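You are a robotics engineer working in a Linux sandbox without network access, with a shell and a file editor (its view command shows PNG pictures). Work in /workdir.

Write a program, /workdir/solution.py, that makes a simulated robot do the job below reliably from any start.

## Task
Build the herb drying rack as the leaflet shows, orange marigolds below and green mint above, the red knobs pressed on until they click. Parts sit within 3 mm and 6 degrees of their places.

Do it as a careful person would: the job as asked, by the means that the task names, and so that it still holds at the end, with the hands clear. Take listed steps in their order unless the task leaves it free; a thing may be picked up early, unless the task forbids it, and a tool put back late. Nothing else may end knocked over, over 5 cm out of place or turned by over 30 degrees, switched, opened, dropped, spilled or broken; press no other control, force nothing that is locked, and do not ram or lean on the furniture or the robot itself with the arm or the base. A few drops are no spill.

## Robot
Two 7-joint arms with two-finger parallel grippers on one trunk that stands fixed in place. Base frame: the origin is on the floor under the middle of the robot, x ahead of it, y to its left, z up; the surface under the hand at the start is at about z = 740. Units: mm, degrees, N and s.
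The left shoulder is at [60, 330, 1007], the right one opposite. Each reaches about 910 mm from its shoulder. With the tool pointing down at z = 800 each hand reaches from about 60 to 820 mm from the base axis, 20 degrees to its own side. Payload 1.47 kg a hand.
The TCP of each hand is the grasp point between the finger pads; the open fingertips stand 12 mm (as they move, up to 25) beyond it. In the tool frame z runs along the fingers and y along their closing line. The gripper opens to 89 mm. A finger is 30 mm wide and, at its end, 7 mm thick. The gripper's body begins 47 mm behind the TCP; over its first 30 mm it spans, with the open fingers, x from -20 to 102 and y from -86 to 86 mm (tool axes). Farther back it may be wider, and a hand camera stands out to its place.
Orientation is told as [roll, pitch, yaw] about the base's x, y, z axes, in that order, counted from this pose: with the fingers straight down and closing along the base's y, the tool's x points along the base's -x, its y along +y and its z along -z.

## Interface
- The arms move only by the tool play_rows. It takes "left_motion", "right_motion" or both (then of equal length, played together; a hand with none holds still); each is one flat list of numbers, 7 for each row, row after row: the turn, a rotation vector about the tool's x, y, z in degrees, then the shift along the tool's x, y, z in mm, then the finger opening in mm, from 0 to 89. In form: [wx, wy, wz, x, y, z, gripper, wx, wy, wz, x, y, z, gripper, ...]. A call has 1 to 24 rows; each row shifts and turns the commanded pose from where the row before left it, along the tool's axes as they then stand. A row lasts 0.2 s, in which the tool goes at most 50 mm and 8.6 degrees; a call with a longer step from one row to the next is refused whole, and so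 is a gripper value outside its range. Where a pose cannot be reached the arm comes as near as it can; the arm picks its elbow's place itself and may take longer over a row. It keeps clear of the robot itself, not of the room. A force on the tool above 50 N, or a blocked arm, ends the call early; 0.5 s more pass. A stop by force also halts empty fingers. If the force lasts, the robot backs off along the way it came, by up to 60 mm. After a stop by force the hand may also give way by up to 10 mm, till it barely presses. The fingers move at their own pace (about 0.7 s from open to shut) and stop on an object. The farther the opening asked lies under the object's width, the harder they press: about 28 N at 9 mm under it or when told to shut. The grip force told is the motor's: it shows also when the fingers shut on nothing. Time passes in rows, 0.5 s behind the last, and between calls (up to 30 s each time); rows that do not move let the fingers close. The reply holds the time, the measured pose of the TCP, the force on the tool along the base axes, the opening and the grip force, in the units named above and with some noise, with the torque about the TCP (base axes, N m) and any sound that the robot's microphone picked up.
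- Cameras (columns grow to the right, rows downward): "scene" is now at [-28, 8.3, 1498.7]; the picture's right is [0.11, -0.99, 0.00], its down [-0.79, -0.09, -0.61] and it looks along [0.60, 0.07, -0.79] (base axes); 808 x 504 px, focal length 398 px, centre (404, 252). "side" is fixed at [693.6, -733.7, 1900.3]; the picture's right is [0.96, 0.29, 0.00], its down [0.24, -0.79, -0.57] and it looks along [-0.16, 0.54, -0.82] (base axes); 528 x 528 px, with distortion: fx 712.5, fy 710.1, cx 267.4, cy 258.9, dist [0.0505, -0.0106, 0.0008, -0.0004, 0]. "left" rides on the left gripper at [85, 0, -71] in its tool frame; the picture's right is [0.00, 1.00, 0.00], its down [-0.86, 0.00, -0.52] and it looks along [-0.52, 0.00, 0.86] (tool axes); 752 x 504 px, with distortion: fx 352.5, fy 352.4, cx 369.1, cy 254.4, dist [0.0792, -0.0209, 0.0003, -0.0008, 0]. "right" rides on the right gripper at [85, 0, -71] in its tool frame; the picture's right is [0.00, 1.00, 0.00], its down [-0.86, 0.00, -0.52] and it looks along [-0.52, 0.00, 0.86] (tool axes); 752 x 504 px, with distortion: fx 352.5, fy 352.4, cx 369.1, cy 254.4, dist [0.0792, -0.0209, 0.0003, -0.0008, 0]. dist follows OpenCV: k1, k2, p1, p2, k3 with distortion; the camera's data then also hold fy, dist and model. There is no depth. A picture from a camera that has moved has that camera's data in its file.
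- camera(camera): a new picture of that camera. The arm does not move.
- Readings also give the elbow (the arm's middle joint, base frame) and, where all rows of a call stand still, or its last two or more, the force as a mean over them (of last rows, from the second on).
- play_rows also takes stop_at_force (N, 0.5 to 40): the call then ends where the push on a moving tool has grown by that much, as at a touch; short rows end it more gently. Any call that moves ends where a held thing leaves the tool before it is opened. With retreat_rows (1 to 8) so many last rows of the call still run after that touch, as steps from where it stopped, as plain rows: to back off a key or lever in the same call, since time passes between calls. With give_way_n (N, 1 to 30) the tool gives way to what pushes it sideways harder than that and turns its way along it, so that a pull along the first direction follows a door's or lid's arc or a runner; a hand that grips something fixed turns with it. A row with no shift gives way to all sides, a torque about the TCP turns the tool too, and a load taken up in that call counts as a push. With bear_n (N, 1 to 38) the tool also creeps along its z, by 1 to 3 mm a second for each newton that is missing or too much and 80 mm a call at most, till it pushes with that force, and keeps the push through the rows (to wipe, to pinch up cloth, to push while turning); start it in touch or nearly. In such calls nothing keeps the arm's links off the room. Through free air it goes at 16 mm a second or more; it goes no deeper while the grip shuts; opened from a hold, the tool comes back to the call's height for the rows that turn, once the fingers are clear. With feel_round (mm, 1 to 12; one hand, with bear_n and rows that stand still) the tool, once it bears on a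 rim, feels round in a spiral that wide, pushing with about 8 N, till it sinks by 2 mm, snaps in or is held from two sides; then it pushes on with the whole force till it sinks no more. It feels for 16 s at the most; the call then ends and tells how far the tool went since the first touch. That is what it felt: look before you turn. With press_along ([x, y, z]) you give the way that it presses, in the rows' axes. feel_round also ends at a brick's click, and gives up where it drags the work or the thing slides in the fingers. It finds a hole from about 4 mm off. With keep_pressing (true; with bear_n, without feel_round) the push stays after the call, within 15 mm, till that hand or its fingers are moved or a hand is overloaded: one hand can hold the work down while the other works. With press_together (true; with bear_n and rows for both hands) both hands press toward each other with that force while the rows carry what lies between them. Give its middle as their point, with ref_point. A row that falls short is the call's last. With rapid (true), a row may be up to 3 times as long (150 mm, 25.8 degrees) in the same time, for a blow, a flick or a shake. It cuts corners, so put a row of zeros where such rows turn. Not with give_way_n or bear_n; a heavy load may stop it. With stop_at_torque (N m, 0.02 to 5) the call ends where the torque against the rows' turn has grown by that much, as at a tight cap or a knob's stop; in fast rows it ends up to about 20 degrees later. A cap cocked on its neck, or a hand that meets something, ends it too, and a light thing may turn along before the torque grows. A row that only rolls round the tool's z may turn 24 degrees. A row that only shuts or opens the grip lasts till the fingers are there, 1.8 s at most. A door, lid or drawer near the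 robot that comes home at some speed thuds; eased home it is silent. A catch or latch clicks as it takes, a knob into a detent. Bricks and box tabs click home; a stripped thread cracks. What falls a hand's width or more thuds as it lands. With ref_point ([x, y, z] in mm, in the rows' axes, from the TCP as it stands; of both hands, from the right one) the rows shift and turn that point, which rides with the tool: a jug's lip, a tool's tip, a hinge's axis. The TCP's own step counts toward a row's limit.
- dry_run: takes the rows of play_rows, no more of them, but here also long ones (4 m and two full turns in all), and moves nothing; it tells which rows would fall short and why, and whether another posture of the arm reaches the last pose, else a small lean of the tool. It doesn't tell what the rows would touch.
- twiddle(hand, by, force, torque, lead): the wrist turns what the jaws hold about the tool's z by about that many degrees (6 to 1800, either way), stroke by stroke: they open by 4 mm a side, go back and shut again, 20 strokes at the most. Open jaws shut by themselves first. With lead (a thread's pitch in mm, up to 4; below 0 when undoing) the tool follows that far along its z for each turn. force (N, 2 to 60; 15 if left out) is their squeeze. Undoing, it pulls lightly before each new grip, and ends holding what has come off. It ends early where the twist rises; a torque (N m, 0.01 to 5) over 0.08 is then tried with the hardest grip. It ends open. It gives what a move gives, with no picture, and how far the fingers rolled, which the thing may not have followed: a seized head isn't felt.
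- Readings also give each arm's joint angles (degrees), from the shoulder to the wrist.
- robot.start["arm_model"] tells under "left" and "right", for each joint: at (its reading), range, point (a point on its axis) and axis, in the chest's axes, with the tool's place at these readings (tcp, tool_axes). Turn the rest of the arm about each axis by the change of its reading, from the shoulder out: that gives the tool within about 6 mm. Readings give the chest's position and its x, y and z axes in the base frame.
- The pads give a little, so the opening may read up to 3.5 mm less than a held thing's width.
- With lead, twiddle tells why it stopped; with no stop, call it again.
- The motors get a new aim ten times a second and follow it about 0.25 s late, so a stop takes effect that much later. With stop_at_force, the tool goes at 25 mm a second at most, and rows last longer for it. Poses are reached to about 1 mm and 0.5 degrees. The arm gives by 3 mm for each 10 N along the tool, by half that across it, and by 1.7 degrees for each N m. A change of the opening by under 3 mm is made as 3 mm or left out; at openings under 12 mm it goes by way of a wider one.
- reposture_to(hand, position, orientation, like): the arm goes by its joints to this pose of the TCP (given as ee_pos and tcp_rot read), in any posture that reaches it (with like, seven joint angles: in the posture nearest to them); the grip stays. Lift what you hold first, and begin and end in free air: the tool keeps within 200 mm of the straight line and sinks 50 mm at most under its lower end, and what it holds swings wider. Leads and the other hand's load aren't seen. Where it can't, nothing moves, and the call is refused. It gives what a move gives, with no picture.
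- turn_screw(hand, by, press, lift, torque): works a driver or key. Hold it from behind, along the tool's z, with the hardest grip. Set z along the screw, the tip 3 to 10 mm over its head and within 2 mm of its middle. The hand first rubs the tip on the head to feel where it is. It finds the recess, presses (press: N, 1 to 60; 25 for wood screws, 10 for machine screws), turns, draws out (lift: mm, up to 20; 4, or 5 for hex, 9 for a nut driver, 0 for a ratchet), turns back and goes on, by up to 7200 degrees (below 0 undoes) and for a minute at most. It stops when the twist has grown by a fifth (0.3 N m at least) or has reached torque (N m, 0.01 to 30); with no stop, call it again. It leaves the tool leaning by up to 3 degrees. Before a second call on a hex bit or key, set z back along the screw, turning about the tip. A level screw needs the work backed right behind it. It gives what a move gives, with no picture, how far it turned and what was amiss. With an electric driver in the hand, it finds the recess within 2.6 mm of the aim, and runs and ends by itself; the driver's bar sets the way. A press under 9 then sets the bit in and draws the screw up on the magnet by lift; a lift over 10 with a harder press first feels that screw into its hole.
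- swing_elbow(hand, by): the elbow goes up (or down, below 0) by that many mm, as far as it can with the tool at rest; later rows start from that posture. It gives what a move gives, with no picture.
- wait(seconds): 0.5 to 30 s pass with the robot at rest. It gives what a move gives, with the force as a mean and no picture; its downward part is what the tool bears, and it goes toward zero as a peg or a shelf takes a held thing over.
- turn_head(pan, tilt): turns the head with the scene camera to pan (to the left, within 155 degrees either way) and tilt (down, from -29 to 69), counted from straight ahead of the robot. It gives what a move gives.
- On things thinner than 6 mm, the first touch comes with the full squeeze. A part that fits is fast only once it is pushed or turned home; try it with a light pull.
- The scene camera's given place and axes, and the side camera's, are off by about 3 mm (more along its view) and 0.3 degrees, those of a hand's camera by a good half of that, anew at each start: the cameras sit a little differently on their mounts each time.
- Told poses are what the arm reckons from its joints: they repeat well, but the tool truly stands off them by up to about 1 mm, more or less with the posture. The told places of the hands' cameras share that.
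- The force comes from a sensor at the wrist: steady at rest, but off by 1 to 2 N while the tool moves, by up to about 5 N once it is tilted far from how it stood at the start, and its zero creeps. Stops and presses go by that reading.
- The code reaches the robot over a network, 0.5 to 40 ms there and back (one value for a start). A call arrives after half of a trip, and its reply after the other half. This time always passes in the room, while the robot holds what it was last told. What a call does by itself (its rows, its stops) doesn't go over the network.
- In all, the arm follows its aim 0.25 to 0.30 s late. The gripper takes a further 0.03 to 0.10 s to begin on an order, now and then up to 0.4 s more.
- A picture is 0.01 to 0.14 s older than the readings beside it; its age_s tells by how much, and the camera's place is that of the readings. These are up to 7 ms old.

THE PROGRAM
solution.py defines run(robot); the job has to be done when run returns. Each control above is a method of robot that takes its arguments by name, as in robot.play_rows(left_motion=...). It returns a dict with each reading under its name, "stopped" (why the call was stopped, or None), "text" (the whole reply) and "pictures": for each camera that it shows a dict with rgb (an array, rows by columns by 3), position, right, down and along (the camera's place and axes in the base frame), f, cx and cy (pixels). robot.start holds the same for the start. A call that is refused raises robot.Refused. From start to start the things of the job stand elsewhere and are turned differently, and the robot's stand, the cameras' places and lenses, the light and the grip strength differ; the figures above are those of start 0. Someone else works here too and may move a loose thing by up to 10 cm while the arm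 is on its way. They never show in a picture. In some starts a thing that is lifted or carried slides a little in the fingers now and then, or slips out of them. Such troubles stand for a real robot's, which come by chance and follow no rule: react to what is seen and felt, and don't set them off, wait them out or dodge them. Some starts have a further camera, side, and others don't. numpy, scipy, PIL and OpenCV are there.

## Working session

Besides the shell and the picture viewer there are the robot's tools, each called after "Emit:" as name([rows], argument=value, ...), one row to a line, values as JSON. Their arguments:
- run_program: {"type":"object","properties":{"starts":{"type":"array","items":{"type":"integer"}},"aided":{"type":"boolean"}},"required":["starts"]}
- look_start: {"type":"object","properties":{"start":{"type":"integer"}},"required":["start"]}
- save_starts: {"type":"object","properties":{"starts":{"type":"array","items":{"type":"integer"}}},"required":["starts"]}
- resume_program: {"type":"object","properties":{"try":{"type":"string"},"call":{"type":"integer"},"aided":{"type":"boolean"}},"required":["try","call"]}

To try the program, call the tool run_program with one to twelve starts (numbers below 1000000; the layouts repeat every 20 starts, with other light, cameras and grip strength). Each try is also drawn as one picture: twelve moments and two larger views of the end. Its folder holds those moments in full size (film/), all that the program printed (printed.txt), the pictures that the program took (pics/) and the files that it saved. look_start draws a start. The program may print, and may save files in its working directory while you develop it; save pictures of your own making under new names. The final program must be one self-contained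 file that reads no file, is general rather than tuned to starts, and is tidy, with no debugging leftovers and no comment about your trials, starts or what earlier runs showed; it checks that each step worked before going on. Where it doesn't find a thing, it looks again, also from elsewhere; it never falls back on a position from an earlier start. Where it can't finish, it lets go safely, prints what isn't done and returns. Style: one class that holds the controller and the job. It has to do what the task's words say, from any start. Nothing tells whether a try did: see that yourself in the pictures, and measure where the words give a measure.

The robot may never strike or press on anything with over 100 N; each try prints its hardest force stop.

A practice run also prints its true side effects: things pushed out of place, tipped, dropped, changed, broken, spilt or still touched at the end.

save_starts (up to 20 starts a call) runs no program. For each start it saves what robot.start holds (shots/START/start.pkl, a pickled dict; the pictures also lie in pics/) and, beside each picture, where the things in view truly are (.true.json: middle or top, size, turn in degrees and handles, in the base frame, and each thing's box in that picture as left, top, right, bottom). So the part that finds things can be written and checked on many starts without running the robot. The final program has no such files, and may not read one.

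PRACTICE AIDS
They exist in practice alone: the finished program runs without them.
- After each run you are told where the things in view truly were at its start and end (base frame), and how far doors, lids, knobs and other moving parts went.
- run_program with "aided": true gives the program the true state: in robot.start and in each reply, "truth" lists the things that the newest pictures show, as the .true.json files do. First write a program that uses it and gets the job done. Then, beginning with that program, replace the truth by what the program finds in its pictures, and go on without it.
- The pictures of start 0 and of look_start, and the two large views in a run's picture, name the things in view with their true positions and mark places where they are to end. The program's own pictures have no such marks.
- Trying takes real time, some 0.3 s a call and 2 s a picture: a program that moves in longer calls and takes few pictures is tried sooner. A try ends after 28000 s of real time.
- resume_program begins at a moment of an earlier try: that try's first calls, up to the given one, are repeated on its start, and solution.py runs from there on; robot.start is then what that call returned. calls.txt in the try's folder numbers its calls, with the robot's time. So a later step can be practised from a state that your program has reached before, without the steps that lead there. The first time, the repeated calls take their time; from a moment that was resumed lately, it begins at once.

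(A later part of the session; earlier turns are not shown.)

```bash
cd /workdir; cat src/a_geom.py src/b_vision.py
```

```text
"""Builds the herb drying rack: short posts, marigold screen, long posts, mint screen, knobs.

Lengths are in mm, angles in degrees, forces in N. A pose is a 4 x 4 matrix.
A part's own frame has its origin in the middle of its foot, with z up.
The parts are found and measured with the hand cameras, by matching models of them to the pictures.
"""
from contextlib import suppress
from itertools import product
from types import SimpleNamespace

import cv2
import numpy as np
from scipy.optimize import linear_sum_assignment
from scipy.spatial import Delaunay
from scipy.spatial.transform import Rotation

UP = np.array([0.0, 0.0, 1.0])
TABLE = 740.0
RANDOM = np.random.default_rng(0)
UNKNOWN, BLUE, PALE, BROWN, DARK, RED, ORANGE, GREEN, WHITE = range(9)

# ---------------------------------------------------------------- poses


def rotation(vectors):
    return Rotation.from_rotvec(np.asarray(vectors, float), degrees=True).as_matrix()


def rotation_vector(turn):
    return Rotation.from_matrix(turn).as_rotvec(degrees=True)


def pose(position=(0, 0, 0), turn=np.eye(3)):
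    """One pose, or a stack of them if the arguments are stacks."""
    position = np.asarray(position, float)
    matrix = np.tile(np.eye(4), np.broadcast_shapes(position.shape[:-1], turn.shape[:-2]) + (1, 1))
    matrix[..., :3, 3], matrix[..., :3, :3] = position, turn
    return matrix


def spins(angles):
    """Poses that are turned about z by these angles."""
    return pose(turn=rotation(np.multiply.outer(angles, UP)))


def raised(matrix, height):
    return pose(UP * height) @ matrix


def inverse(matrix):
    return np.linalg.inv(matrix)


def apply(matrix, points):
    return np.asarray(points, float) @ matrix[:3, :3].T + matrix[:3, 3]


def norm(vectors):
    return np.linalg.norm(vectors, axis=-1)


def unit(vectors):
    return vectors / np.maximum(norm(vectors), 1e-9)[..., None]


def heading(vectors):
    return np.degrees(np.arctan2(vectors[..., 1], vectors[..., 0]))


def slant(vectors):
    """The angle of unit vectors from straight up."""
    return np.degrees(np.arccos(np.clip(vectors[..., 2], -1, 1)))


def wrap(angle, period=360.0):
    return (angle + period / 2) % period - period / 2


def grid(*axes):
    return np.array(list(product(*axes)), float)


def ring(radius, height, count):
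    angles = np.arange(count) * 2 * np.pi / count
    return np.c_[radius * np.cos(angles), radius * np.sin(angles), np.full(count, height)]

# ---------------------------------------------------------------- shapes
# A shape is a list of solids. Each solid knows the colours that it may show and points on its skin.


def block(x, y, z, colours=(), spacing=8.0):
    """A box between the limits x, y and z."""
    low, high = np.sort(np.array([x, y, z], float)).T
    points = grid(*(np.linspace(a, b, int((b - a) / spacing) + 2) for a, b in zip(low, high)))
    skin = points[((points == low) | (points == high)).any(axis=1)]
    return SimpleNamespace(profile=None, low=low, high=high, colours=colours, skin=skin)


def turned(profile, colours=(), x=0.0, y=0.0, rims=()):
    """A solid of revolution from its (radius, height) profile; rims are the circles that show on its ends."""
    profile, centre = np.array(profile, float), np.array([x, y, 0.0])
    skin = np.vstack([ring(radius, z, max(10, int(radius * 0.7))) for a, b in zip(profile, profile[1:])
                      for radius, z in np.linspace(a, b, int(norm(b - a) / 8) + 2)])
    return SimpleNamespace(profile=profile, centre=centre, rims=rims, colours=colours, skin=skin + centre)


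def post(shoulder, top, colours):
    return [turned([(9.6, 0), (10.4, 0.8), (10.4, shoulder), (5, shoulder), (5, top - 1.8), (3.2, top)], colours)]


def screen(herb):
    wood = (PALE, BROWN, DARK, WHITE)
    return ([block((-88, 88), (-58, 58), (0, 4), (herb, BROWN)), block((-7, 7), (-53, 53), (0, 26), wood)]
            + [turned([(12, 0), (12, 16)], wood, x, y, rims=[(12, 16), (6, 16)]) for x, y in CORNERS]
            + [block((-88, 88), (y - 5, y + 5), (0, 15.5), wood) for y in (-58, 58)]
            + [block((x - 5, x + 5), (-58, 58), (0, 15.5), wood) for x in (-88, 88)])


def fingertip(opening):
    """How far the fingertips stand beyond the TCP; they swing forward as they shut."""
    return np.sqrt(55 ** 2 - (opening / 2 - 9) ** 2) - 30


def fingers(opening):
    """The fingers in the tool's frame."""
    tip, pad = fingertip(opening), opening / 2
    return [block((-15.5, 15.5), (side * pad, side * (pad + thickness)), (tip - back, tip - front), spacing=5.0)
            for side in (-1, 1) for thickness, front, back in ((7.5, 0, 12), (15, 12, 62))]


def gripper(opening):
    """Fingers, knuckles, body, camera and wrist in the tool's frame."""
    span = 58 + opening / 3
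    return fingers(opening) + [
        block((-15, 15), (-opening / 2 - 30, opening / 2 + 30), (-47, -25)),
        block((-15, 15), (-span, span), (-85, -42)),
        block((-24, 24), (-54, 54), (-62, -47)), block((-37, 37), (-54, 54), (-155, -62)),
        block((-57, -37), (-30, 30), (-123, -85)),
        block((76, 100), (-18, 18), (-82, -67)), block((76, 111), (-18, 18), (-104, -82)),
        block((37, 90), (-10, 10), (-135, -95)),
        turned([(40, -190), (40, -155)]), turned([(50, -290), (50, -190)])]


CORNERS = np.array([(88.0, 58.0), (-88.0, 58.0), (-88.0, -58.0), (88.0, -58.0)])
ROUND, FLAT = ("short", "long", "knob"), ("base", "marigold", "mint")
SHAPES = {
    "leaflet": [block((6 * step, 192 - 6 * step), (-210, 210), (16.6 * step, 16.6 * step + 16.6), range(9), 30.0)
                for step in range(16)],
    "base": [block((-106, 106), (-76, 76), (0, 22), (BROWN,))]
    + [turned([(5, 22), (5, 35.2), (3.2, 37)], (PALE, WHITE), x, y) for x, y in CORNERS],
    "marigold": screen(ORANGE),
    "mint": screen(GREEN),
    "knob": [turned([(9.3, 0), (9.3, 13), (11.6, 14.6), (11.6, 22.8), (6, 28)], (RED, DARK),
                    rims=[(6, 28), (9.3, 0), (5.3, 0)])],
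    "short": post(49.8, 80.7, (DARK, BROWN)),
    "long": post(70, 98, (PALE, WHITE, BROWN)),
}


def skin(shape):
    return np.vstack([solid.skin for solid in shape])


def height(kind):
    return skin(SHAPES[kind])[:, 2].max()


def equivalents(kind, place):
    """The poses in which a part looks just the same; a round part that leans or lies gets a level y axis."""
    if kind not in ROUND:
        return place @ spins(np.array([0, 180]))
    if abs(place[2, 2]) > 0.985:
        return place @ spins(np.arange(0, 360, 15))
    return place @ spins(heading(place[2, :3]) + np.array([0, 180]))


def turned_like(kind, place, model):
    """Of the equivalent poses, the one that is turned most like the model."""
    return max(equivalents(kind, place), key=lambda other: np.trace(other[:3, :3].T @ model[:3, :3]))


def misfit(kind, place, goal):
    """How far a part is off its goal: sideways, upward and in tilt."""
    off = inverse(goal) @ place
    corners = np.c_[CORNERS, np.zeros(4)] * (kind in FLAT)
    aside = min(norm((apply(off, corners) - side * corners)[:, :2]).max() for side in (-1, 1))
    return aside, off[2, 3], slant(off[:3, 2])


def body(shape, place):
    """A shape at a pose."""
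    return SimpleNamespace(shape=shape, pose=place)


def hidden(thing, points, eye, margin=-0.15):
    """Which points does the thing, grown by the margin, hide from the eye?"""
    points, eye = apply(inverse(thing.pose), points), apply(inverse(thing.pose), eye)
    ray = np.where(np.abs(eye - points) < 1e-6, 1e-6, eye - points)
    covered = np.zeros(len(points), bool)
    for solid in thing.shape:
        if solid.profile is None:
            a, b = (solid.low - margin - points) / ray, (solid.high + margin - points) / ray
            covered |= np.maximum(np.minimum(a, b).max(1), 0) < np.minimum(np.maximum(a, b).min(1), 1)
            continue
        start = points - solid.centre
        for (r0, z0), (r1, z1) in zip(solid.profile, solid.profile[1:]):
            if z1 == z0:
                continue
            a, b = (z0 - margin - start[:, 2]) / ray[:, 2], (z1 + margin - start[:, 2]) / ray[:, 2]
            enter, leave = np.maximum(np.minimum(a, b), 0), np.minimum(np.maximum(a, b), 1)
            slope = (r1 - r0) / (z1 - z0)
            radius, growth = r0 + margin + slope * (start[:, 2] - z0), slope * ray[:, 2]
            qa = (ray[:, :2] ** 2).sum(1) - growth ** 2
            qb = (ray[:, :2] * start[:, :2]).sum(1) - radius * growth
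            qc = (start[:, :2] ** 2).sum(1) - radius ** 2
            nearest = np.clip(-qb / np.maximum(qa, 1e-9), enter, leave)
            inside = np.min([qa * t * t + 2 * qb * t + qc for t in (enter, nearest, leave)], axis=0) < 0
            covered |= inside & (enter < leave)
    return covered


def clearance(things, points, enough=25.0):
    """The least distance of the points from the things, as far as it is under enough."""
    least = enough
    for thing in things:
        local, extent = apply(inverse(thing.pose), points), skin(thing.shape)
        local = local[((local > extent.min(0) - least) & (local < extent.max(0) + least)).all(axis=1)]
        for solid in thing.shape if len(local) else ():
            if solid.profile is None:
                gaps = [np.maximum(solid.low - local, local - solid.high)]
            else:
                radial, z = norm((local - solid.centre)[:, :2]), local[:, 2]
                gaps = [np.c_[radial - max(r0, r1), np.maximum(z0 - z, z - z1)]
                        for (r0, z0), (r1, z1) in zip(solid.profile, solid.profile[1:]) if z1 > z0]
            least = min(least, *((norm(np.maximum(out, 0)) + np.minimum(out.max(1), 0)).min() for out in gaps))
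    return least


def support(things, points):
    """The height of the table, the base or a screen's floor under each point."""
    level = np.full(len(points), TABLE)
    for thing in things:
        if thing.kind in FLAT:
            floor, local = thing.shape[0], apply(inverse(thing.pose), points)
            over = (np.abs(local[:, :2]) < floor.high[:2]).all(axis=1)
            level[over] = np.maximum(level[over], thing.pose[2, 3] + floor.high[2])
    return level


def gap(things, kind, place):
    """How far a thing at this pose is from touching the table or the things; negative if it sinks into them."""
    points = apply(place, skin(SHAPES[kind]))
    lower = [thing for thing in things if thing.pose[2, 3] < points[:, 2].max()]
    return min(clearance(things, points), 2 * (points[:, 2] - support(lower, points)).min())


def outline(thing, eye, spacing=2.0):
    """Points and tangents along the edges of a thing that face the eye."""
    eye = apply(inverse(thing.pose), eye)
    points, tangents = [], []

    def straight(a, b, step):
        count = max(1, int(norm(b - a) / step))
        points.append(a + np.outer((np.arange(count) + 0.5) / count, b - a))
        tangents.append(np.tile(unit(b - a), (count, 1)))

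    def circle(centre, radius, faces=None):
        radial = ring(1.0, 0.0, max(12, int(3 * np.pi * radius / spacing)))
        rim, keep = centre + radius * radial, np.ones(len(radial), bool)
        if faces is not None:
            below, above = (((eye - rim) * (radial * out + UP * up)).sum(1) > 0 for out, up in faces)
            keep = below != above
        points.append(rim[keep])
        tangents.append(np.cross(UP, radial)[keep])

    for solid in thing.shape:
        if solid.profile is None:
            (x0, y0, _), (x1, y1, z1) = solid.low, solid.high
            top = np.array([(x0, y0, z1), (x1, y0, z1), (x1, y1, z1), (x0, y1, z1)])
            for a, b in zip(top, np.roll(top, 1, 0)):
                straight(a, b, spacing * 3)
            continue
        profile, local = solid.profile, eye - solid.centre
        closed = np.vstack([(0, profile[0, 1]), profile, (0, profile[-1, 1])])
        faces = np.diff(closed, axis=0)[:, ::-1] * (1, -1)
        for (radius, z), below, above in zip(profile, faces, faces[1:]):
            if below[0] * above[1] > below[1] * above[0] and (radius, z) not in solid.rims:
                circle(solid.centre + UP * z, radius, (below, above))
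        for radius, z in solid.rims:
            circle(solid.centre + UP * z, radius)
        for (r0, z0), (r1, z1) in zip(profile, profile[1:]):
            if z1 - z0 < 3:
                continue
            cosine = (r0 + (r1 - r0) / (z1 - z0) * (local[2] - z0)) / max(norm(local[:2]), 1e-6)
            for side in (-1, 1) if abs(cosine) < 1 else ():
                angle = np.arctan2(local[1], local[0]) + side * np.arccos(cosine)
                radial = np.array([np.cos(angle), np.sin(angle), 0])
                straight(solid.centre + radial * r0 + UP * z0, solid.centre + radial * r1 + UP * z1, spacing)
    return apply(thing.pose, np.vstack(points)), np.vstack(tangents) @ thing.pose[:3, :3].T

# ---------------------------------------------------------------- pictures


def table_colour(rgb, usual=None):
    """The logarithm of the table's blue; where hardly any table shows, the camera's usual one."""
    logs = np.log(rgb + 6.0)
    blueness = np.where((logs[..., 2] - logs[..., 1] > -0.08) & (rgb[..., 1] > 40), logs[..., 2] - logs[..., 0], -9)
    table = blueness >= (np.percentile(blueness, 95) - 0.13 if usual is None else usual[2] - usual[0] - 0.08)
    return np.median(logs[table], axis=0) if table.mean() > 0.03 else usual


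def classify(rgb, usual):
    """Each pixel's colour, judged against the table's blue so that the light and the camera's cast drop out."""
    red, green, blue = np.moveaxis(np.log(rgb + 6) - table_colour(rgb, usual), 2, 0)
    warmth = red - blue
    blush = red - green - 0.52 * warmth
    rules = [((warmth < 0.17) & (np.abs(blush) < 0.12), BLUE), (blush < -0.17, GREEN),
             ((blush > 0.23) & (warmth > 0.8), RED), ((green < -0.65) & (warmth > 0.58) & (blush > 0.03), DARK),
             (warmth > 1.2, ORANGE), (green < -0.6, UNKNOWN), (warmth > 0.87, BROWN), (warmth > 0.53, PALE),
             ((warmth > 0.28) & (green > 0.1), WHITE)]
    colours = np.select(*zip(*rules), UNKNOWN).astype(np.uint8)
    colours[[0, -1]], colours[:, [0, -1]] = UNKNOWN, UNKNOWN
    return colours


def make_view(picture, tool, opening, mount=(0, 0, 0), blue=None):
    """A hand camera's picture, made ready to read; mount is the error of its told place, blue its usual table colour."""
    rgb = cv2.GaussianBlur(picture["rgb"].astype(np.float32), (0, 0), 0.7)
    return SimpleNamespace(
        rgb=rgb, colours=classify(rgb, blue), fingers=body(fingers(opening), tool),
        eye=picture["position"] + tool[:3, :3] @ mount,
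        axes=np.array([picture["right"], picture["down"], picture["along"]]),
        focal=np.array([picture["f"], picture.get("fy", picture["f"])]),
        centre=np.array([picture["cx"], picture["cy"]]), lens=picture.get("dist", [0.0] * 5))


def project(view, points):
    """The pixels of points; those outside the field of view land outside the picture."""
    local = (points - view.eye) @ view.axes.T
< truncated lines 340-382 >
...         for out in (0.6, 1.5, 3.5)), 3, rounds=10)


def without(view, things):
    """The view with all pixels that the fingers or these things account for set to UNKNOWN."""
    colours = view.colours.copy()
    for thing in [view.fingers, *things]:
        masks = {}
        for solid in thing.shape:
            points = apply(thing.pose, solid.skin)
            points = points[(points - view.eye) @ view.axes[2] > 20]
            if len(points):
                hull = cv2.convexHull(np.rint(project(view, points)).astype(np.int32))
                mask = masks.setdefault(solid.colours or range(9), np.zeros_like(colours))
                cv2.fillConvexPoly(mask, hull, 1)
                cv2.polylines(mask, [hull], True, 1, 9)
        for own, mask in masks.items():
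            colours[mask > 0] *= ~np.isin(colours[mask > 0], own)
    return SimpleNamespace(**{**vars(view), "colours": colours})

# ---------------------------------------------------------------- finding things by their colours
# A pattern lists points of a thing, with what each colour that is seen there says for or against the thing.


def showing(colour, *alike):
    votes = np.full(9, -0.5)
    votes[[UNKNOWN, WHITE, BLUE]] = 0, 0, -1
    votes[list(alike)], votes[colour] = 0.3, 1
    return votes


def pattern(colour, *groups):
    """From the telling colour and groups of (points, votes, weight)."""
    return SimpleNamespace(
        colour=colour, points=np.vstack([points for points, _, _ in groups]), counted=None,
        votes=np.vstack([np.tile(votes * weight / len(points), (len(points), 1)) for points, votes, weight in groups]))


def border(x, y, z):
    along = np.linspace(-1, 1, 9)
    return np.vstack([grid(along * x, (-y, y), (z,)), grid((-x, x), along[1::2] * y, (z,))])


def round_pattern(kind, colour, *alike):
    """The colour must fill the part and end around it; which outer points count depends on the angle of view."""
    radii, heights = SHAPES[kind][0].profile.T
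    levels = np.linspace(2.5, heights[-1] - 2.5, 7 if kind != "knob" else 4)
    inner = np.vstack([ring(np.interp(z, heights, radii) - 2.5, z, 4) for z in levels])
    outer = np.vstack([ring(np.interp(z, heights, radii) + 4, z, 4) for z in levels]
                      + [ring(radii[0], -4, 4), ring(0, heights[-1] + 4, 1)])
    found = pattern(colour, (inner, showing(colour, *alike), 1.0), (outer, -np.eye(9)[colour], 1.5))
    part, sights = body(SHAPES[kind], pose()), rotation(np.outer(np.arange(0, 181, 10), (0, 1, 0))) @ UP * 1e4
    free = [~(hidden(part, outer, sight, 2.5) | hidden(part, outer, -sight, 2.5)) for sight in sights]
    found.counted = np.hstack([np.ones((len(free), len(inner))), free])
    return found


def screen_pattern(herb, *alike):
    frame = np.vstack([border(85, 55, 14), border(91, 61, 14), border(91, 61, 3), grid((-4, 4), (-40, 0, 40), (24,)),
                       *(ring(10, 13, 4) + (x, y, 0) for x, y in CORNERS)])
    return pattern(herb, (frame, showing(PALE, BROWN, WHITE), 0.7),
                   (grid((-65, -45, -25, 25, 45, 65), (-35, -12, 12, 35), (8,)), showing(herb, *alike), 0.4))


def leaflet_points(*insets):
    """Points along the lower edges of the leaflet's front, that far inside them."""
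    sheet = np.vstack([grid(np.linspace(-190, 190, 7), insets),
                       *(grid((inset - 210, 210 - inset), (20, 35, 50, 65)) for inset in insets)])
    return np.c_[sheet[:, 1] * 0.342, sheet[:, 0], sheet[:, 1] * 0.94]


PATTERNS = {
    "leaflet": pattern(WHITE, (leaflet_points(5, 16), showing(WHITE, PALE), 0.6),
                       (leaflet_points(-6, -20), np.eye(9)[BLUE] - np.eye(9)[WHITE], 0.6)),
    "base": pattern(BROWN, (np.vstack([border(102, 72, 22), border(60, 35, 22)]), showing(BROWN, PALE, DARK), 0.7),
                    (np.c_[CORNERS, np.full(4, 32)], showing(PALE, WHITE), 0.15),
                    (border(114, 84, 22), np.eye(9)[BLUE], 0.25)),
    "marigold": screen_pattern(ORANGE, BROWN),
    "mint": screen_pattern(GREEN),
    "knob": round_pattern("knob", RED, DARK, BROWN, PALE, WHITE),
    "short": round_pattern("short", DARK, BROWN),
    "long": round_pattern("long", PALE, WHITE),
}


def agreement(views, kind, poses):
    """How well each pose fits, summed over the views: near 1 where the thing is seen, near -1 where it is not."""
    model, total = PATTERNS[kind], np.zeros(len(poses))
    for view in views:
        turns, places, counted = poses[:, :3, :3], poses[:, :3, 3], 1.0
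        if kind in ROUND:
            axis = turns[:, :, 2]
            sight = unit(view.eye - places - axis * model.points[:, 2].mean())
            side = unit(np.cross(axis, sight) + 1e-6)
            turns = np.stack([np.cross(side, axis), side, axis], axis=2)
            counted = model.counted[np.rint(np.degrees(np.arccos((axis * sight).sum(1) * 0.9999)) / 10).astype(int)]
        seen = colours_at(view, model.points @ turns.transpose(0, 2, 1) + places[:, None])
        total += (model.votes[np.arange(len(model.points)), seen] * counted).sum(1)
    return total


def nudges(frame, steps):
    """Small motions, each a turn and a shift along the axes of the frame."""
    return frame @ pose(steps[..., 3:], rotation(steps[..., :3])) @ inverse(frame)


def polish(views, kind, start, frame, spread):
    """The best-agreeing pose near the start, and its agreement; spread is the doubt about the six nudges."""
    best = climb(lambda steps: agreement(views, kind, nudges(frame, steps * spread) @ start), 6)
    found = nudges(frame, best * spread) @ start
    return found, agreement(views, kind, found[None])[0]


def middle(kind):
    return UP * {"knob": 14.0, "short": 25.0, "long": 35.0}.get(kind, 15.0)


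def resting_leans(kind):
    """The slants at which a thing can rest on a level top."""
    return {"knob": (0, 82, 140, 180), "short": (0, 90), "long": (0, 90)}.get(kind, (0,))


def attitudes(kind):
    """For each resting lean, upright first: the poses about the thing's middle, and the height of that middle."""
    ways = []
    for lean in resting_leans(kind):
        angles = np.arange(0, 360, 15 if lean % 180 else 360) if kind in ROUND else np.arange(0, 180, 6)
        angles = np.arange(-24, 25, 3) if kind == "leaflet" else angles
        turns = spins(angles) @ pose(turn=rotation((0, lean, 0))) @ pose(-middle(kind))
        ways.append((turns, -apply(turns[0], skin(SHAPES[kind]))[:, 2].min()))
    return ways


def doubt(kind, place, shift, free=False):
    """The frame and the spread of the nudges for a thing at rest; one that rests flat can only slide and swivel."""
    frame = pose(apply(place, UP * height(kind) * 0.4 * (kind in ROUND)))
    turn, lean = shift * (2.0 if kind in ROUND else 0.25 if kind == "leaflet" else 0.5), slant(place[:3, 2])
    if free or np.abs(np.array(resting_leans(kind)) - lean).min() > 4.5:
        return frame, np.array([turn, turn, turn, shift, shift, 0.7 * shift])
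    return frame, np.array([0.05, 0.05, 0.05 if kind in ROUND and abs(lean - 90) > 85 else turn, shift, shift, 0.05])


def candidates(views, kind, things, level=None):
    """Likely poses of a thing that stands at the level or, without one, rests in any way on the table or the things."""
    step, window = (3.0, 3) if kind in ROUND else (11.0, 17) if kind == "leaflet" else (7.0, 9)
    xs, ys = np.arange(120, 1050, step), np.arange(-700, 800, step)
    spots = np.stack([*np.meshgrid(xs, ys), np.zeros((len(ys), len(xs)))], axis=-1).reshape(-1, 3)
    spots[:, 2] = TABLE

    def showing_at(points, colour):
        return sum(colours_at(view, points) == colour for view in views).reshape(len(ys), -1).astype(np.float32)

    blue = cv2.findNonZero(cv2.erode(showing_at(spots, BLUE), np.ones((7, 7))))
    if blue is None:
        return []
    table = cv2.fillConvexPoly(np.zeros((len(ys), len(xs)), np.uint8), cv2.convexHull(blue), 1)
    table = table if kind in ROUND else cv2.dilate(table, np.ones((25, 25)))
    spots[:, 2] = level or support(things, spots)
    found = []
    for turns, rise in attitudes(kind)[:1 if level else None]:
        middles = spots + UP * rise
        seeds = np.flatnonzero(cv2.blur(showing_at(middles, PATTERNS[kind].colour), (window, window)) * table > 0.2)
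        if not len(seeds):
            continue
        poses = pose(middles[seeds])[:, None] @ turns
        scores = np.array([agreement(views, kind, poses[:, turn]) for turn in range(len(turns))]).T
        poses, scores = poses[np.arange(len(seeds)), scores.argmax(1)], scores.max(1)
        for _ in range(4):
            best = scores.argmax()
            if scores[best] < 0.2:
                break
            found.append(polish(views, kind, poses[best], *doubt(kind, poses[best], step))[0])
            scores[norm(middles[seeds] - middles[seeds[best]]) < 6 * step] = -np.inf
    return found


def tumbled(views, kind, near):
    """Likely poses of a thing that has fallen from near a point, and may lean on other things at any angle."""
    model = PATTERNS[kind]
    spots = (*near[:2], TABLE + 105) + RANDOM.uniform(-1, 1, (400000, 3)) * (250, 250, 100)
    votes = sum(showing(model.colour)[colours_at(view, spots)] for view in views)
    if votes.max() < 1:
        return []
    spots = RANDOM.choice(spots[votes >= 0.6 * votes.max()], 30000)
    turns = Rotation.random(len(spots), RANDOM).as_matrix()
    if kind not in ROUND:
        turns = rotation(RANDOM.normal(0, 25, spots.shape) * (1, 1, 0)) @ spins(RANDOM.uniform(0, 180, len(spots)))[:, :3, :3]
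    anchors = model.points[model.votes.argmax(1) == model.colour]
    poses = pose(spots, turns) @ pose(-RANDOM.choice(anchors, len(spots)))
    scores, found = agreement(views, kind, poses), []
    for place in poses[np.argsort(-scores)[:10]]:
        for shift in (9, 4) if kind in ROUND else (18, 7):
            place, _ = polish(views, kind, place, *doubt(kind, place, shift, free=True))
        found.append(place)
    return found

# ---------------------------------------------------------------- measuring things by their edges


def visible_edges(view, pieces, others):
    """The points of the pieces' outlines that the view should show, and the way across the outline in the picture."""
    points, tangents = map(np.vstack, zip(*(outline(piece, view.eye) for piece in pieces)))
    pixels = project(view, points)
    seen = ((pixels > 4) & (pixels < np.array(view.colours.shape[::-1]) - 5)).all(axis=1)
    for thing, margin in [(piece, -0.15) for piece in pieces] + [(other, 1.0) for other in [view.fingers, *others]]:
        seen[seen] = ~hidden(thing, points[seen], view.eye, margin)
    along = unit(project(view, points + 0.1 * tangents) - pixels)
    return points[seen], along[seen, ::-1] * (1, -1)


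def nearest_edges(view, pixels, across, reach):
    """For each pixel of an outline: the nearest strong edge across it, and a weight."""
    offsets = np.arange(-reach - 1, reach + 1.01, 0.5)
    lines = pixels[:, None] + offsets[:, None] * across[:, None]
    profile = sum(sample(view, lines + across[:, None, ::-1] * (k, -k)) for k in (-1, 0, 1)) / 3
    slope = norm(profile[:, 2:] - profile[:, :-2])
    before, here, after, offsets = slope[:, :-2], slope[:, 1:-1], slope[:, 2:], offsets[2:-2]
    peaks = here * (here >= np.maximum(before, after)) * np.exp(-(offsets / reach) ** 2)
    best = np.arange(len(pixels)), peaks.argmax(1)
    offset = offsets[best[1]] + 0.25 * (before - after)[best] / np.minimum((before - 2 * here + after)[best], -1e-6)
    return pixels + across * offset[:, None], np.minimum(here[best] / 15, 1) * (peaks[best] > 3)


def refine(view, pieces, others, frame, spread, steps, reaches=(3, 2), focus=None):
    """Draws the nudged pieces' edges onto the nearest ones in the view; those near the focus point count most.

    Gives the motion and the share of the edges that then match."""
    for reach in reaches:
        motion = nudges(frame, steps * spread)
        points, across = visible_edges(view, [body(piece.shape, motion @ piece.pose) for piece in pieces], others)
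        if len(points) < 12:
            return np.eye(4), 0.0
        edges, weights = nearest_edges(view, project(view, points), across, reach)
        points = apply(inverse(motion), points)
        care = np.ones(len(points)) if focus is None else 0.15 + np.exp(-(norm(points - focus) / 35) ** 2)
        for _ in range(4):
            trials = nudges(frame, (steps + np.vstack([np.zeros(6), 0.01 * np.eye(6)])) * spread)
            misses = np.array([((project(view, apply(trial, points)) - edges) * across).sum(1) for trial in trials])
            slopes, misses = (misses[1:] - misses[0]) / 0.01, misses[0]
            trust = care * weights / (1 + (4 * misses / reach) ** 2) * 100 / max(care.sum(), 25)
            steps = steps - np.linalg.solve(slopes * trust @ slopes.T + np.eye(6), slopes * trust @ misses + steps)
    return nudges(frame, steps * spread), np.average((np.abs(misses) < 1.2) & (weights > 0), weights=care)


def fit_edges(view, pieces, others, frame, spread):
    """The motion that best lays the pieces' edges on those in the view, and the share of them that then match."""
    points, across = visible_edges(view, pieces, others)
    if len(points) < 12:
        return np.eye(4), 0.0
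    points, across = points[::len(points) // 300 + 1], across[::len(points) // 300 + 1]

    def contrast(steps):
        motions = nudges(frame, steps * spread)
        pixels = project(view, points @ motions[:, :3, :3].transpose(0, 2, 1) + motions[:, None, :3, 3])
        return sum(np.minimum(norm(sample(view, pixels + out * across) - sample(view, pixels - out * across)) / 40, 1)
                   for out in (1.5, 4)).mean(1)

    best = refine(view, pieces, others, frame, spread, np.zeros(6), (9, 5, 3, 2))
    for width in (0.7, 1.0, 1.3, 1.6, 2.0, 2.0):
        other = refine(view, pieces, others, frame, spread, climb(contrast, 6, width=width), (5, 3, 2))
        best = other if other[1] > best[1] + 0.02 * width else best
        if best[1] > 0.85:
            break
    return best


def wrong_end(view, place):
    """Does the view show a knob's dark hole where the pose has its top?"""
    facing = unit(apply(inverse(place), view.eye))[2]
    inner, outer = sample(view, project(view, apply(place, [ring(2.5, 28, 12), ring(7.5, 27, 12)])))[..., 0]
    return facing > 0.5 and np.median(inner) < 0.55 * np.median(outer)


def fit_resting(view, kind, place, others):
    """The pose of a resting thing and the share of its edges that match.

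    The told poses are a little off, so a flat-resting thing may seem raised or tilted; that is undone."""
    frame, spread = doubt(kind, place, 2.5)
    motion, share = fit_edges(view, [body(SHAPES[kind], place)], others, frame,
                              np.maximum(spread, (0.2, 0.2, 0, 0, 0, 1)))
    step = inverse(frame) @ motion @ frame
    steps = np.r_[rotation_vector(step[:3, :3]), step[:3, 3]]
    return nudges(frame, steps * (spread > 0.1)) @ place, share
```

```bash
cd /workdir; sed -n 36,85p src/b_vision.py; echo ......; cat src/c_plan.py
```

```text
def project(view, points):
    """The pixels of points; those outside the field of view land outside the picture."""
    local = (points - view.eye) @ view.axes.T
    x, y = np.moveaxis(local[..., :2] / np.maximum(local[..., 2:], 1.0), -1, 0)
    k1, k2, p1, p2, k3 = view.lens
    x, y = np.clip(x, -9, 9), np.clip(y, -9, 9)
    r2 = np.minimum(x * x + y * y, 2.5)
    scale = 1 + r2 * (k1 + r2 * (k2 + r2 * k3))
    return np.stack([x * scale + 2 * p1 * x * y + p2 * (r2 + 2 * x * x),
                     y * scale + 2 * p2 * x * y + p1 * (r2 + 2 * y * y)], axis=-1) * view.focal + view.centre


def colours_at(view, points):
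    pixels = np.clip(np.rint(project(view, points)).astype(int), 0, np.array(view.colours.shape[::-1]) - 1)
    return view.colours[pixels[..., 1], pixels[..., 0]]


def sample(view, pixels):
    return cv2.remap(view.rgb, pixels.astype(np.float32), None, cv2.INTER_LINEAR, borderMode=cv2.BORDER_REPLICATE)


def climb(score, size, rounds=6, width=1.0):
    """The vector that scores best, sought among those with numbers of about that width or less."""
    mean = np.zeros(size)
    for _ in range(rounds):
        steps = mean + width * RANDOM.standard_normal((300, size))
        best = steps[np.argsort(0.01 * (steps ** 2).sum(1) - score(steps))[:20]]
        mean, width = best.mean(0), 0.7 * best.std(0) + 0.2 * width
    return mean


def mount_error(view):
    """How far the camera sits off its told place, along the tool's axes; the dark, wide open fingers show it."""
    # Edges of a finger, as two ends and the way out of the finger.
    edges = np.array([((-14.1, 44.4, -22), (-14.1, 44.4, 8), (-1, 0, 0)), ((-10, 44.4, 10.1), (10, 44.4, 10.1), UP),
                      ((15, 47.5, 10.2), (15, 51, 10.2), UP), ((15, 52.1, 8.7), (15, 52.1, 2), (0, 1, 0)),
                      ((15, 52.7, -4), (15, 52.7, -16), (0, 1, 0))])
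    first, last, outward = np.vstack([edges, edges * (1, -1, 1)]).transpose(1, 0, 2)
    points = np.linspace(first, last, 10)

    def light(errors, out):
        spots = apply(view.fingers.pose, (points + out * outward).reshape(-1, 3) - errors[:, None])
        return np.log(sample(view, project(view, spots)).mean(2) + 6)

    return 3 * climb(lambda steps: sum(np.tanh(1.5 * (light(3 * steps, out) - light(3 * steps, -out))).mean(1)
                                       for out in (0.6, 1.5, 3.5)), 3, rounds=10)


def without(view, things):
......
# ---------------------------------------------------------------- arms and grasps

SHOULDERS = {"left": np.array([60.0, 330.0, 1007.0]), "right": np.array([60.0, -330.0, 1007.0])}
DOWN = np.diag([-1.0, 1.0, -1.0])
OVER_POSTS = TABLE + 120
LEANS = range(-30, 31, 15)


def upright_tool(position, yaw):
    return pose(position) @ spins(yaw) @ pose(turn=DOWN)


def wrist(hand, tools):
    """From the shoulder to the point of the tool's axis that lies level with the wrist."""
    return tools[..., :3, 3] - 247 * tools[..., :3, 2] - SHOULDERS[hand]


def twist(hand, tools):
    """The tool's turn against the arm; the last joint's stops lie at 0 and 360."""
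    return (heading(tools[..., :3, 1]) - 90 - heading(wrist(hand, tools))) % 360


def strain(hand, tools):
    """How awkward tool poses are for an arm; infinite where it cannot reach them."""
    reach, axis = wrist(hand, tools), tools[..., :3, 2]
    stretch = np.hypot((reach * axis).sum(-1), norm(np.cross(reach, axis)) - 76)
    wrung, lean = np.abs(twist(hand, tools) - 180), slant(-axis)
    cost = np.maximum(stretch - 590, 0) / 30 + np.maximum(260 - stretch, 0) / 40 + np.maximum(wrung - 125, 0) / 25
    return np.where((stretch > 641) | (stretch < 170) | (wrung > 160) | (lean > 62), np.inf, cost + lean / 18)


def opening_for(width):
    return min(width + 26.0, 89.0)


def crowding(things, tool, opening):
    """How tight it is for the gripper to come down to a pose; infinite where it would touch something."""
    points = apply(tool, skin(gripper(opening)))
    if points[:, 2].min() < TABLE + 0.5:
        return np.inf
    near = [thing for thing in things if norm(thing.pose[:2, 3] - tool[:2, 3]) < 450]
    room = clearance(near, np.vstack([points + UP * lift for lift in (0, 30, 70, 130)]), 18.0)
    return np.inf if room < 1 else (18 - room) / 12 + max(7 - room, 0)


def tilted(tool, angle):
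    return tool @ pose(turn=rotation((0, angle, 0)))


def leaning(tool, angle):
    """The tool pose, leaning by the angle about the point where its fingers hold."""
    return tilted(tool @ pose(UP * 13), angle) @ pose(UP * -13)


def seating_handles(kind):
    """The ways to hold a part while it is put on, as (tool pose in the part's frame, width, extra cost)."""
    if kind in ROUND:
        level, width = {"short": (39, 21), "long": (58, 21), "knob": (19.5, 24)}[kind]
        return [(tilted(upright_tool((0, 0, level), 0), angle) @ pose(UP * -13), width, 0) for angle in LEANS]
    # Leaning the other way, the camera sees little of the rack past the screen.
    return [(tilted(upright_tool((0, 0, 21), 90), angle) @ pose(UP * -13), 14, max(angle, 0) / 12) for angle in LEANS]


def handles(kind):
    """All ways to hold a part: also by a screen's rails, and a lying part from any side or end to end."""
    found = seating_handles(kind)
    if kind not in ROUND:
        spots = [((88, 0, 12), 90), ((88, 0, 12), -90)] + [((x, 58, 12), yaw) for x in (-35, 35) for yaw in (0, 180)]
        return found + [(tilted(upright_tool(*spot), angle) @ pose(UP * -13), 10, 6) for spot in spots for angle in LEANS]
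    straight, width, _ = found[len(found) // 2]
    found += [(leaning(straight, angle), width, 0) for angle in range(45, 316, 15)]
    # A long post is too long for the fingers, so one of them takes its shoulder, just over the pin.
    width, depth = {"short": (81, 5), "long": (70, -5.5), "knob": (28, 7)}[kind]
    return found + [(pose(UP * width / 2, rotation(UP * angle) @ rotation((side, 0, 0)))
                     @ pose((shift, 0, depth - fingertip(width))), width, 5 + abs(shift) / 8)
                    for angle, side in product((70, 90, 110, 250, 270, 290), (90, -90)) for shift in (-7, 0, 7)]


def pressing_tools(top):
    """Poses in which the shut fingertips touch a point from above; leaning, they touch it with their lower edge."""
    return np.array([tilted(upright_tool(top, yaw), angle) @ pose((14 * np.sign(angle), 0, -fingertip(0)))
                     for yaw in range(0, 360, 20) for angle in range(-32, 33, 8)])


def off_floor(tools, width, floor):
    """The tool poses, each raised as far as its fingers need to stay over the floor when they grip."""
    lowest = (tools[:, 2, :3] @ skin(fingers(width)).T).min(1) + tools[:, 2, 3]
    return pose(np.outer(np.maximum(floor + 2 - lowest, 0), UP)) @ tools


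def choices(tools, costs, things, opening, count=2):
    """The few best of some tool poses, as (cost, index)."""
    found = []
    for index in np.argsort(costs):
        if costs[index] >= (found[count - 1][0] if len(found) >= count else np.inf):
            break
        found = sorted(found + [(costs[index] + crowding(things, tools[index], opening), index)])
    return [entry for entry in found[:count] if np.isfinite(entry[0])]


def lowering_strain(hand, kind, tools):
    """The strain on the last stretch of the way down to these tool poses."""
    return np.maximum(strain(hand, tools), strain(hand, raised(tools, 45 if kind in ROUND else 70)))


def onward(kind, places, goal, things):
    """How awkward it is to take a part from each of these free places and put it on at the goal."""
    costs, starts = np.full(places.shape[:-2], np.inf), places[..., None, :, :] @ equivalents(kind, np.eye(4))
    for hand, (handle, width, cost) in product(SHOULDERS, seating_handles(kind)):
        puts = equivalents(kind, goal) @ handle
        for last, _ in choices(puts, lowering_strain(hand, kind, puts), things, opening_for(width), 1):
            costs = np.minimum(costs, cost + last + strain(hand, raised(starts @ handle, 50)).min(-1))
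    return costs


def raising(kind, place, things):
    """How awkward it is to take a part that lies at this place in a way that lets it be stood up."""
    straight, width, _ = seating_handles(kind)[len(LEANS) // 2]
    tools = np.vstack([equivalents(kind, place) @ leaning(straight, angle) for angle in (-45, 45)])
    tools = off_floor(tools, width, TABLE)
    best = choices(tools, np.minimum(*(strain(hand, tools) for hand in SHOULDERS)), things, opening_for(width), 1)
    return best[0][0] if best else np.inf


def transfers(part, goals, things, twists, seating):
    """The best ways to bring a part to one of the goals, which are (pose, cost); twists are the arms' present ones.

    The more often the part has been tried, the more chance has a say, so that a way that fails is not kept to."""
    starts = equivalents(part.kind, part.pose)
    ends = [(end, cost) for goal, cost in goals for end in equivalents(part.kind, goal)]
    ends, end_costs = map(np.array, zip(*ends))
    floor = support(things, part.pose[None, :3, 3])[0] if part.kind in ROUND else part.pose[2, 3] + 4
    options, plans = [], []
    for hand, (handle, width, cost) in product(SHOULDERS, (seating_handles if seating else handles)(part.kind)):
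        picks = off_floor(starts @ handle, width, floor)
        costs = cost + strain(hand, picks) + np.abs(twist(hand, picks) - twists[hand]) / 400
        costs += part.tries * RANDOM.uniform(0, 0.7, len(costs)) + part.tries * RANDOM.uniform(0, 0.7)
        if np.isfinite(costs.min()):
            options.append((costs.min(), hand, picks, costs, width))
    for least, hand, picks, costs, width in sorted(options, key=lambda option: option[0]):
        if len(plans) >= 8 and least > plans[7].cost:
            break
        for cost, index in choices(picks, costs, things, opening_for(width)):
            held = inverse(picks[index]) @ starts[index]
            puts = ends @ inverse(held)
            put_costs = (end_costs + lowering_strain(hand, part.kind, puts)
                         + np.abs(twist(hand, puts) - twist(hand, picks[index])) / 400)
            plans += [SimpleNamespace(cost=cost + more, hand=hand, width=width, start=starts[index], pick=picks[index],
                                      end=ends[other], put=puts[other])
                      for more, other in choices(puts, put_costs, things, opening_for(width))]
        plans.sort(key=lambda plan: plan.cost)
    return plans[:8]


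def line(start, end, step, swivel=0.0):
    """Poses along the straight way to the end; of the turn, swivel degrees go about the upright."""
    rest = rotation_vector(start[:3, :3].T @ rotation(UP * -swivel) @ end[:3, :3])
    count = int(max(norm(end[:3, 3] - start[:3, 3]) / step, (abs(swivel) + norm(rest)) / 8)) + 1
    shares = np.arange(1, count + 1)[:, None] / count
    turns = rotation(shares * UP * swivel) @ start[:3, :3] @ rotation(shares * rest)
    return pose(start[:3, 3] + shares * (end[:3, 3] - start[:3, 3]), turns)


def rows(start, poses, opening):
    """The flat list of rows that leads through the poses."""
    steps = inverse(np.concatenate([start[None], poses[:-1]])) @ poses
    return np.c_[rotation_vector(steps[:, :3, :3]), steps[:, :3, 3], np.full(len(steps), opening)].ravel().tolist()


def swivel_between(hand, start, start_twist, end):
    """The turn about the upright that leads from start to end without passing the last joint's stops."""
    return twist(hand, end) - start_twist + heading(wrist(hand, end)) - heading(wrist(hand, start))


def flight(start, end, swivel, points, things):
    """The lowest two poses over start and end between which the points, fixed to the tool, pass over everything."""
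    for level in np.arange(OVER_POSTS, OVER_POSTS + 260, 15):
        first, last = (raised(tool, max(level - apply(tool, points)[:, 2].min(), 0)) for tool in (start, end))
        swept = np.vstack([apply(tool, points) for tool in line(first, last, 20, swivel)])
        if swept[:, 2].min() > OVER_POSTS - 8 and clearance(things, swept, 16.0) >= 16:
            break
    return first, last
```

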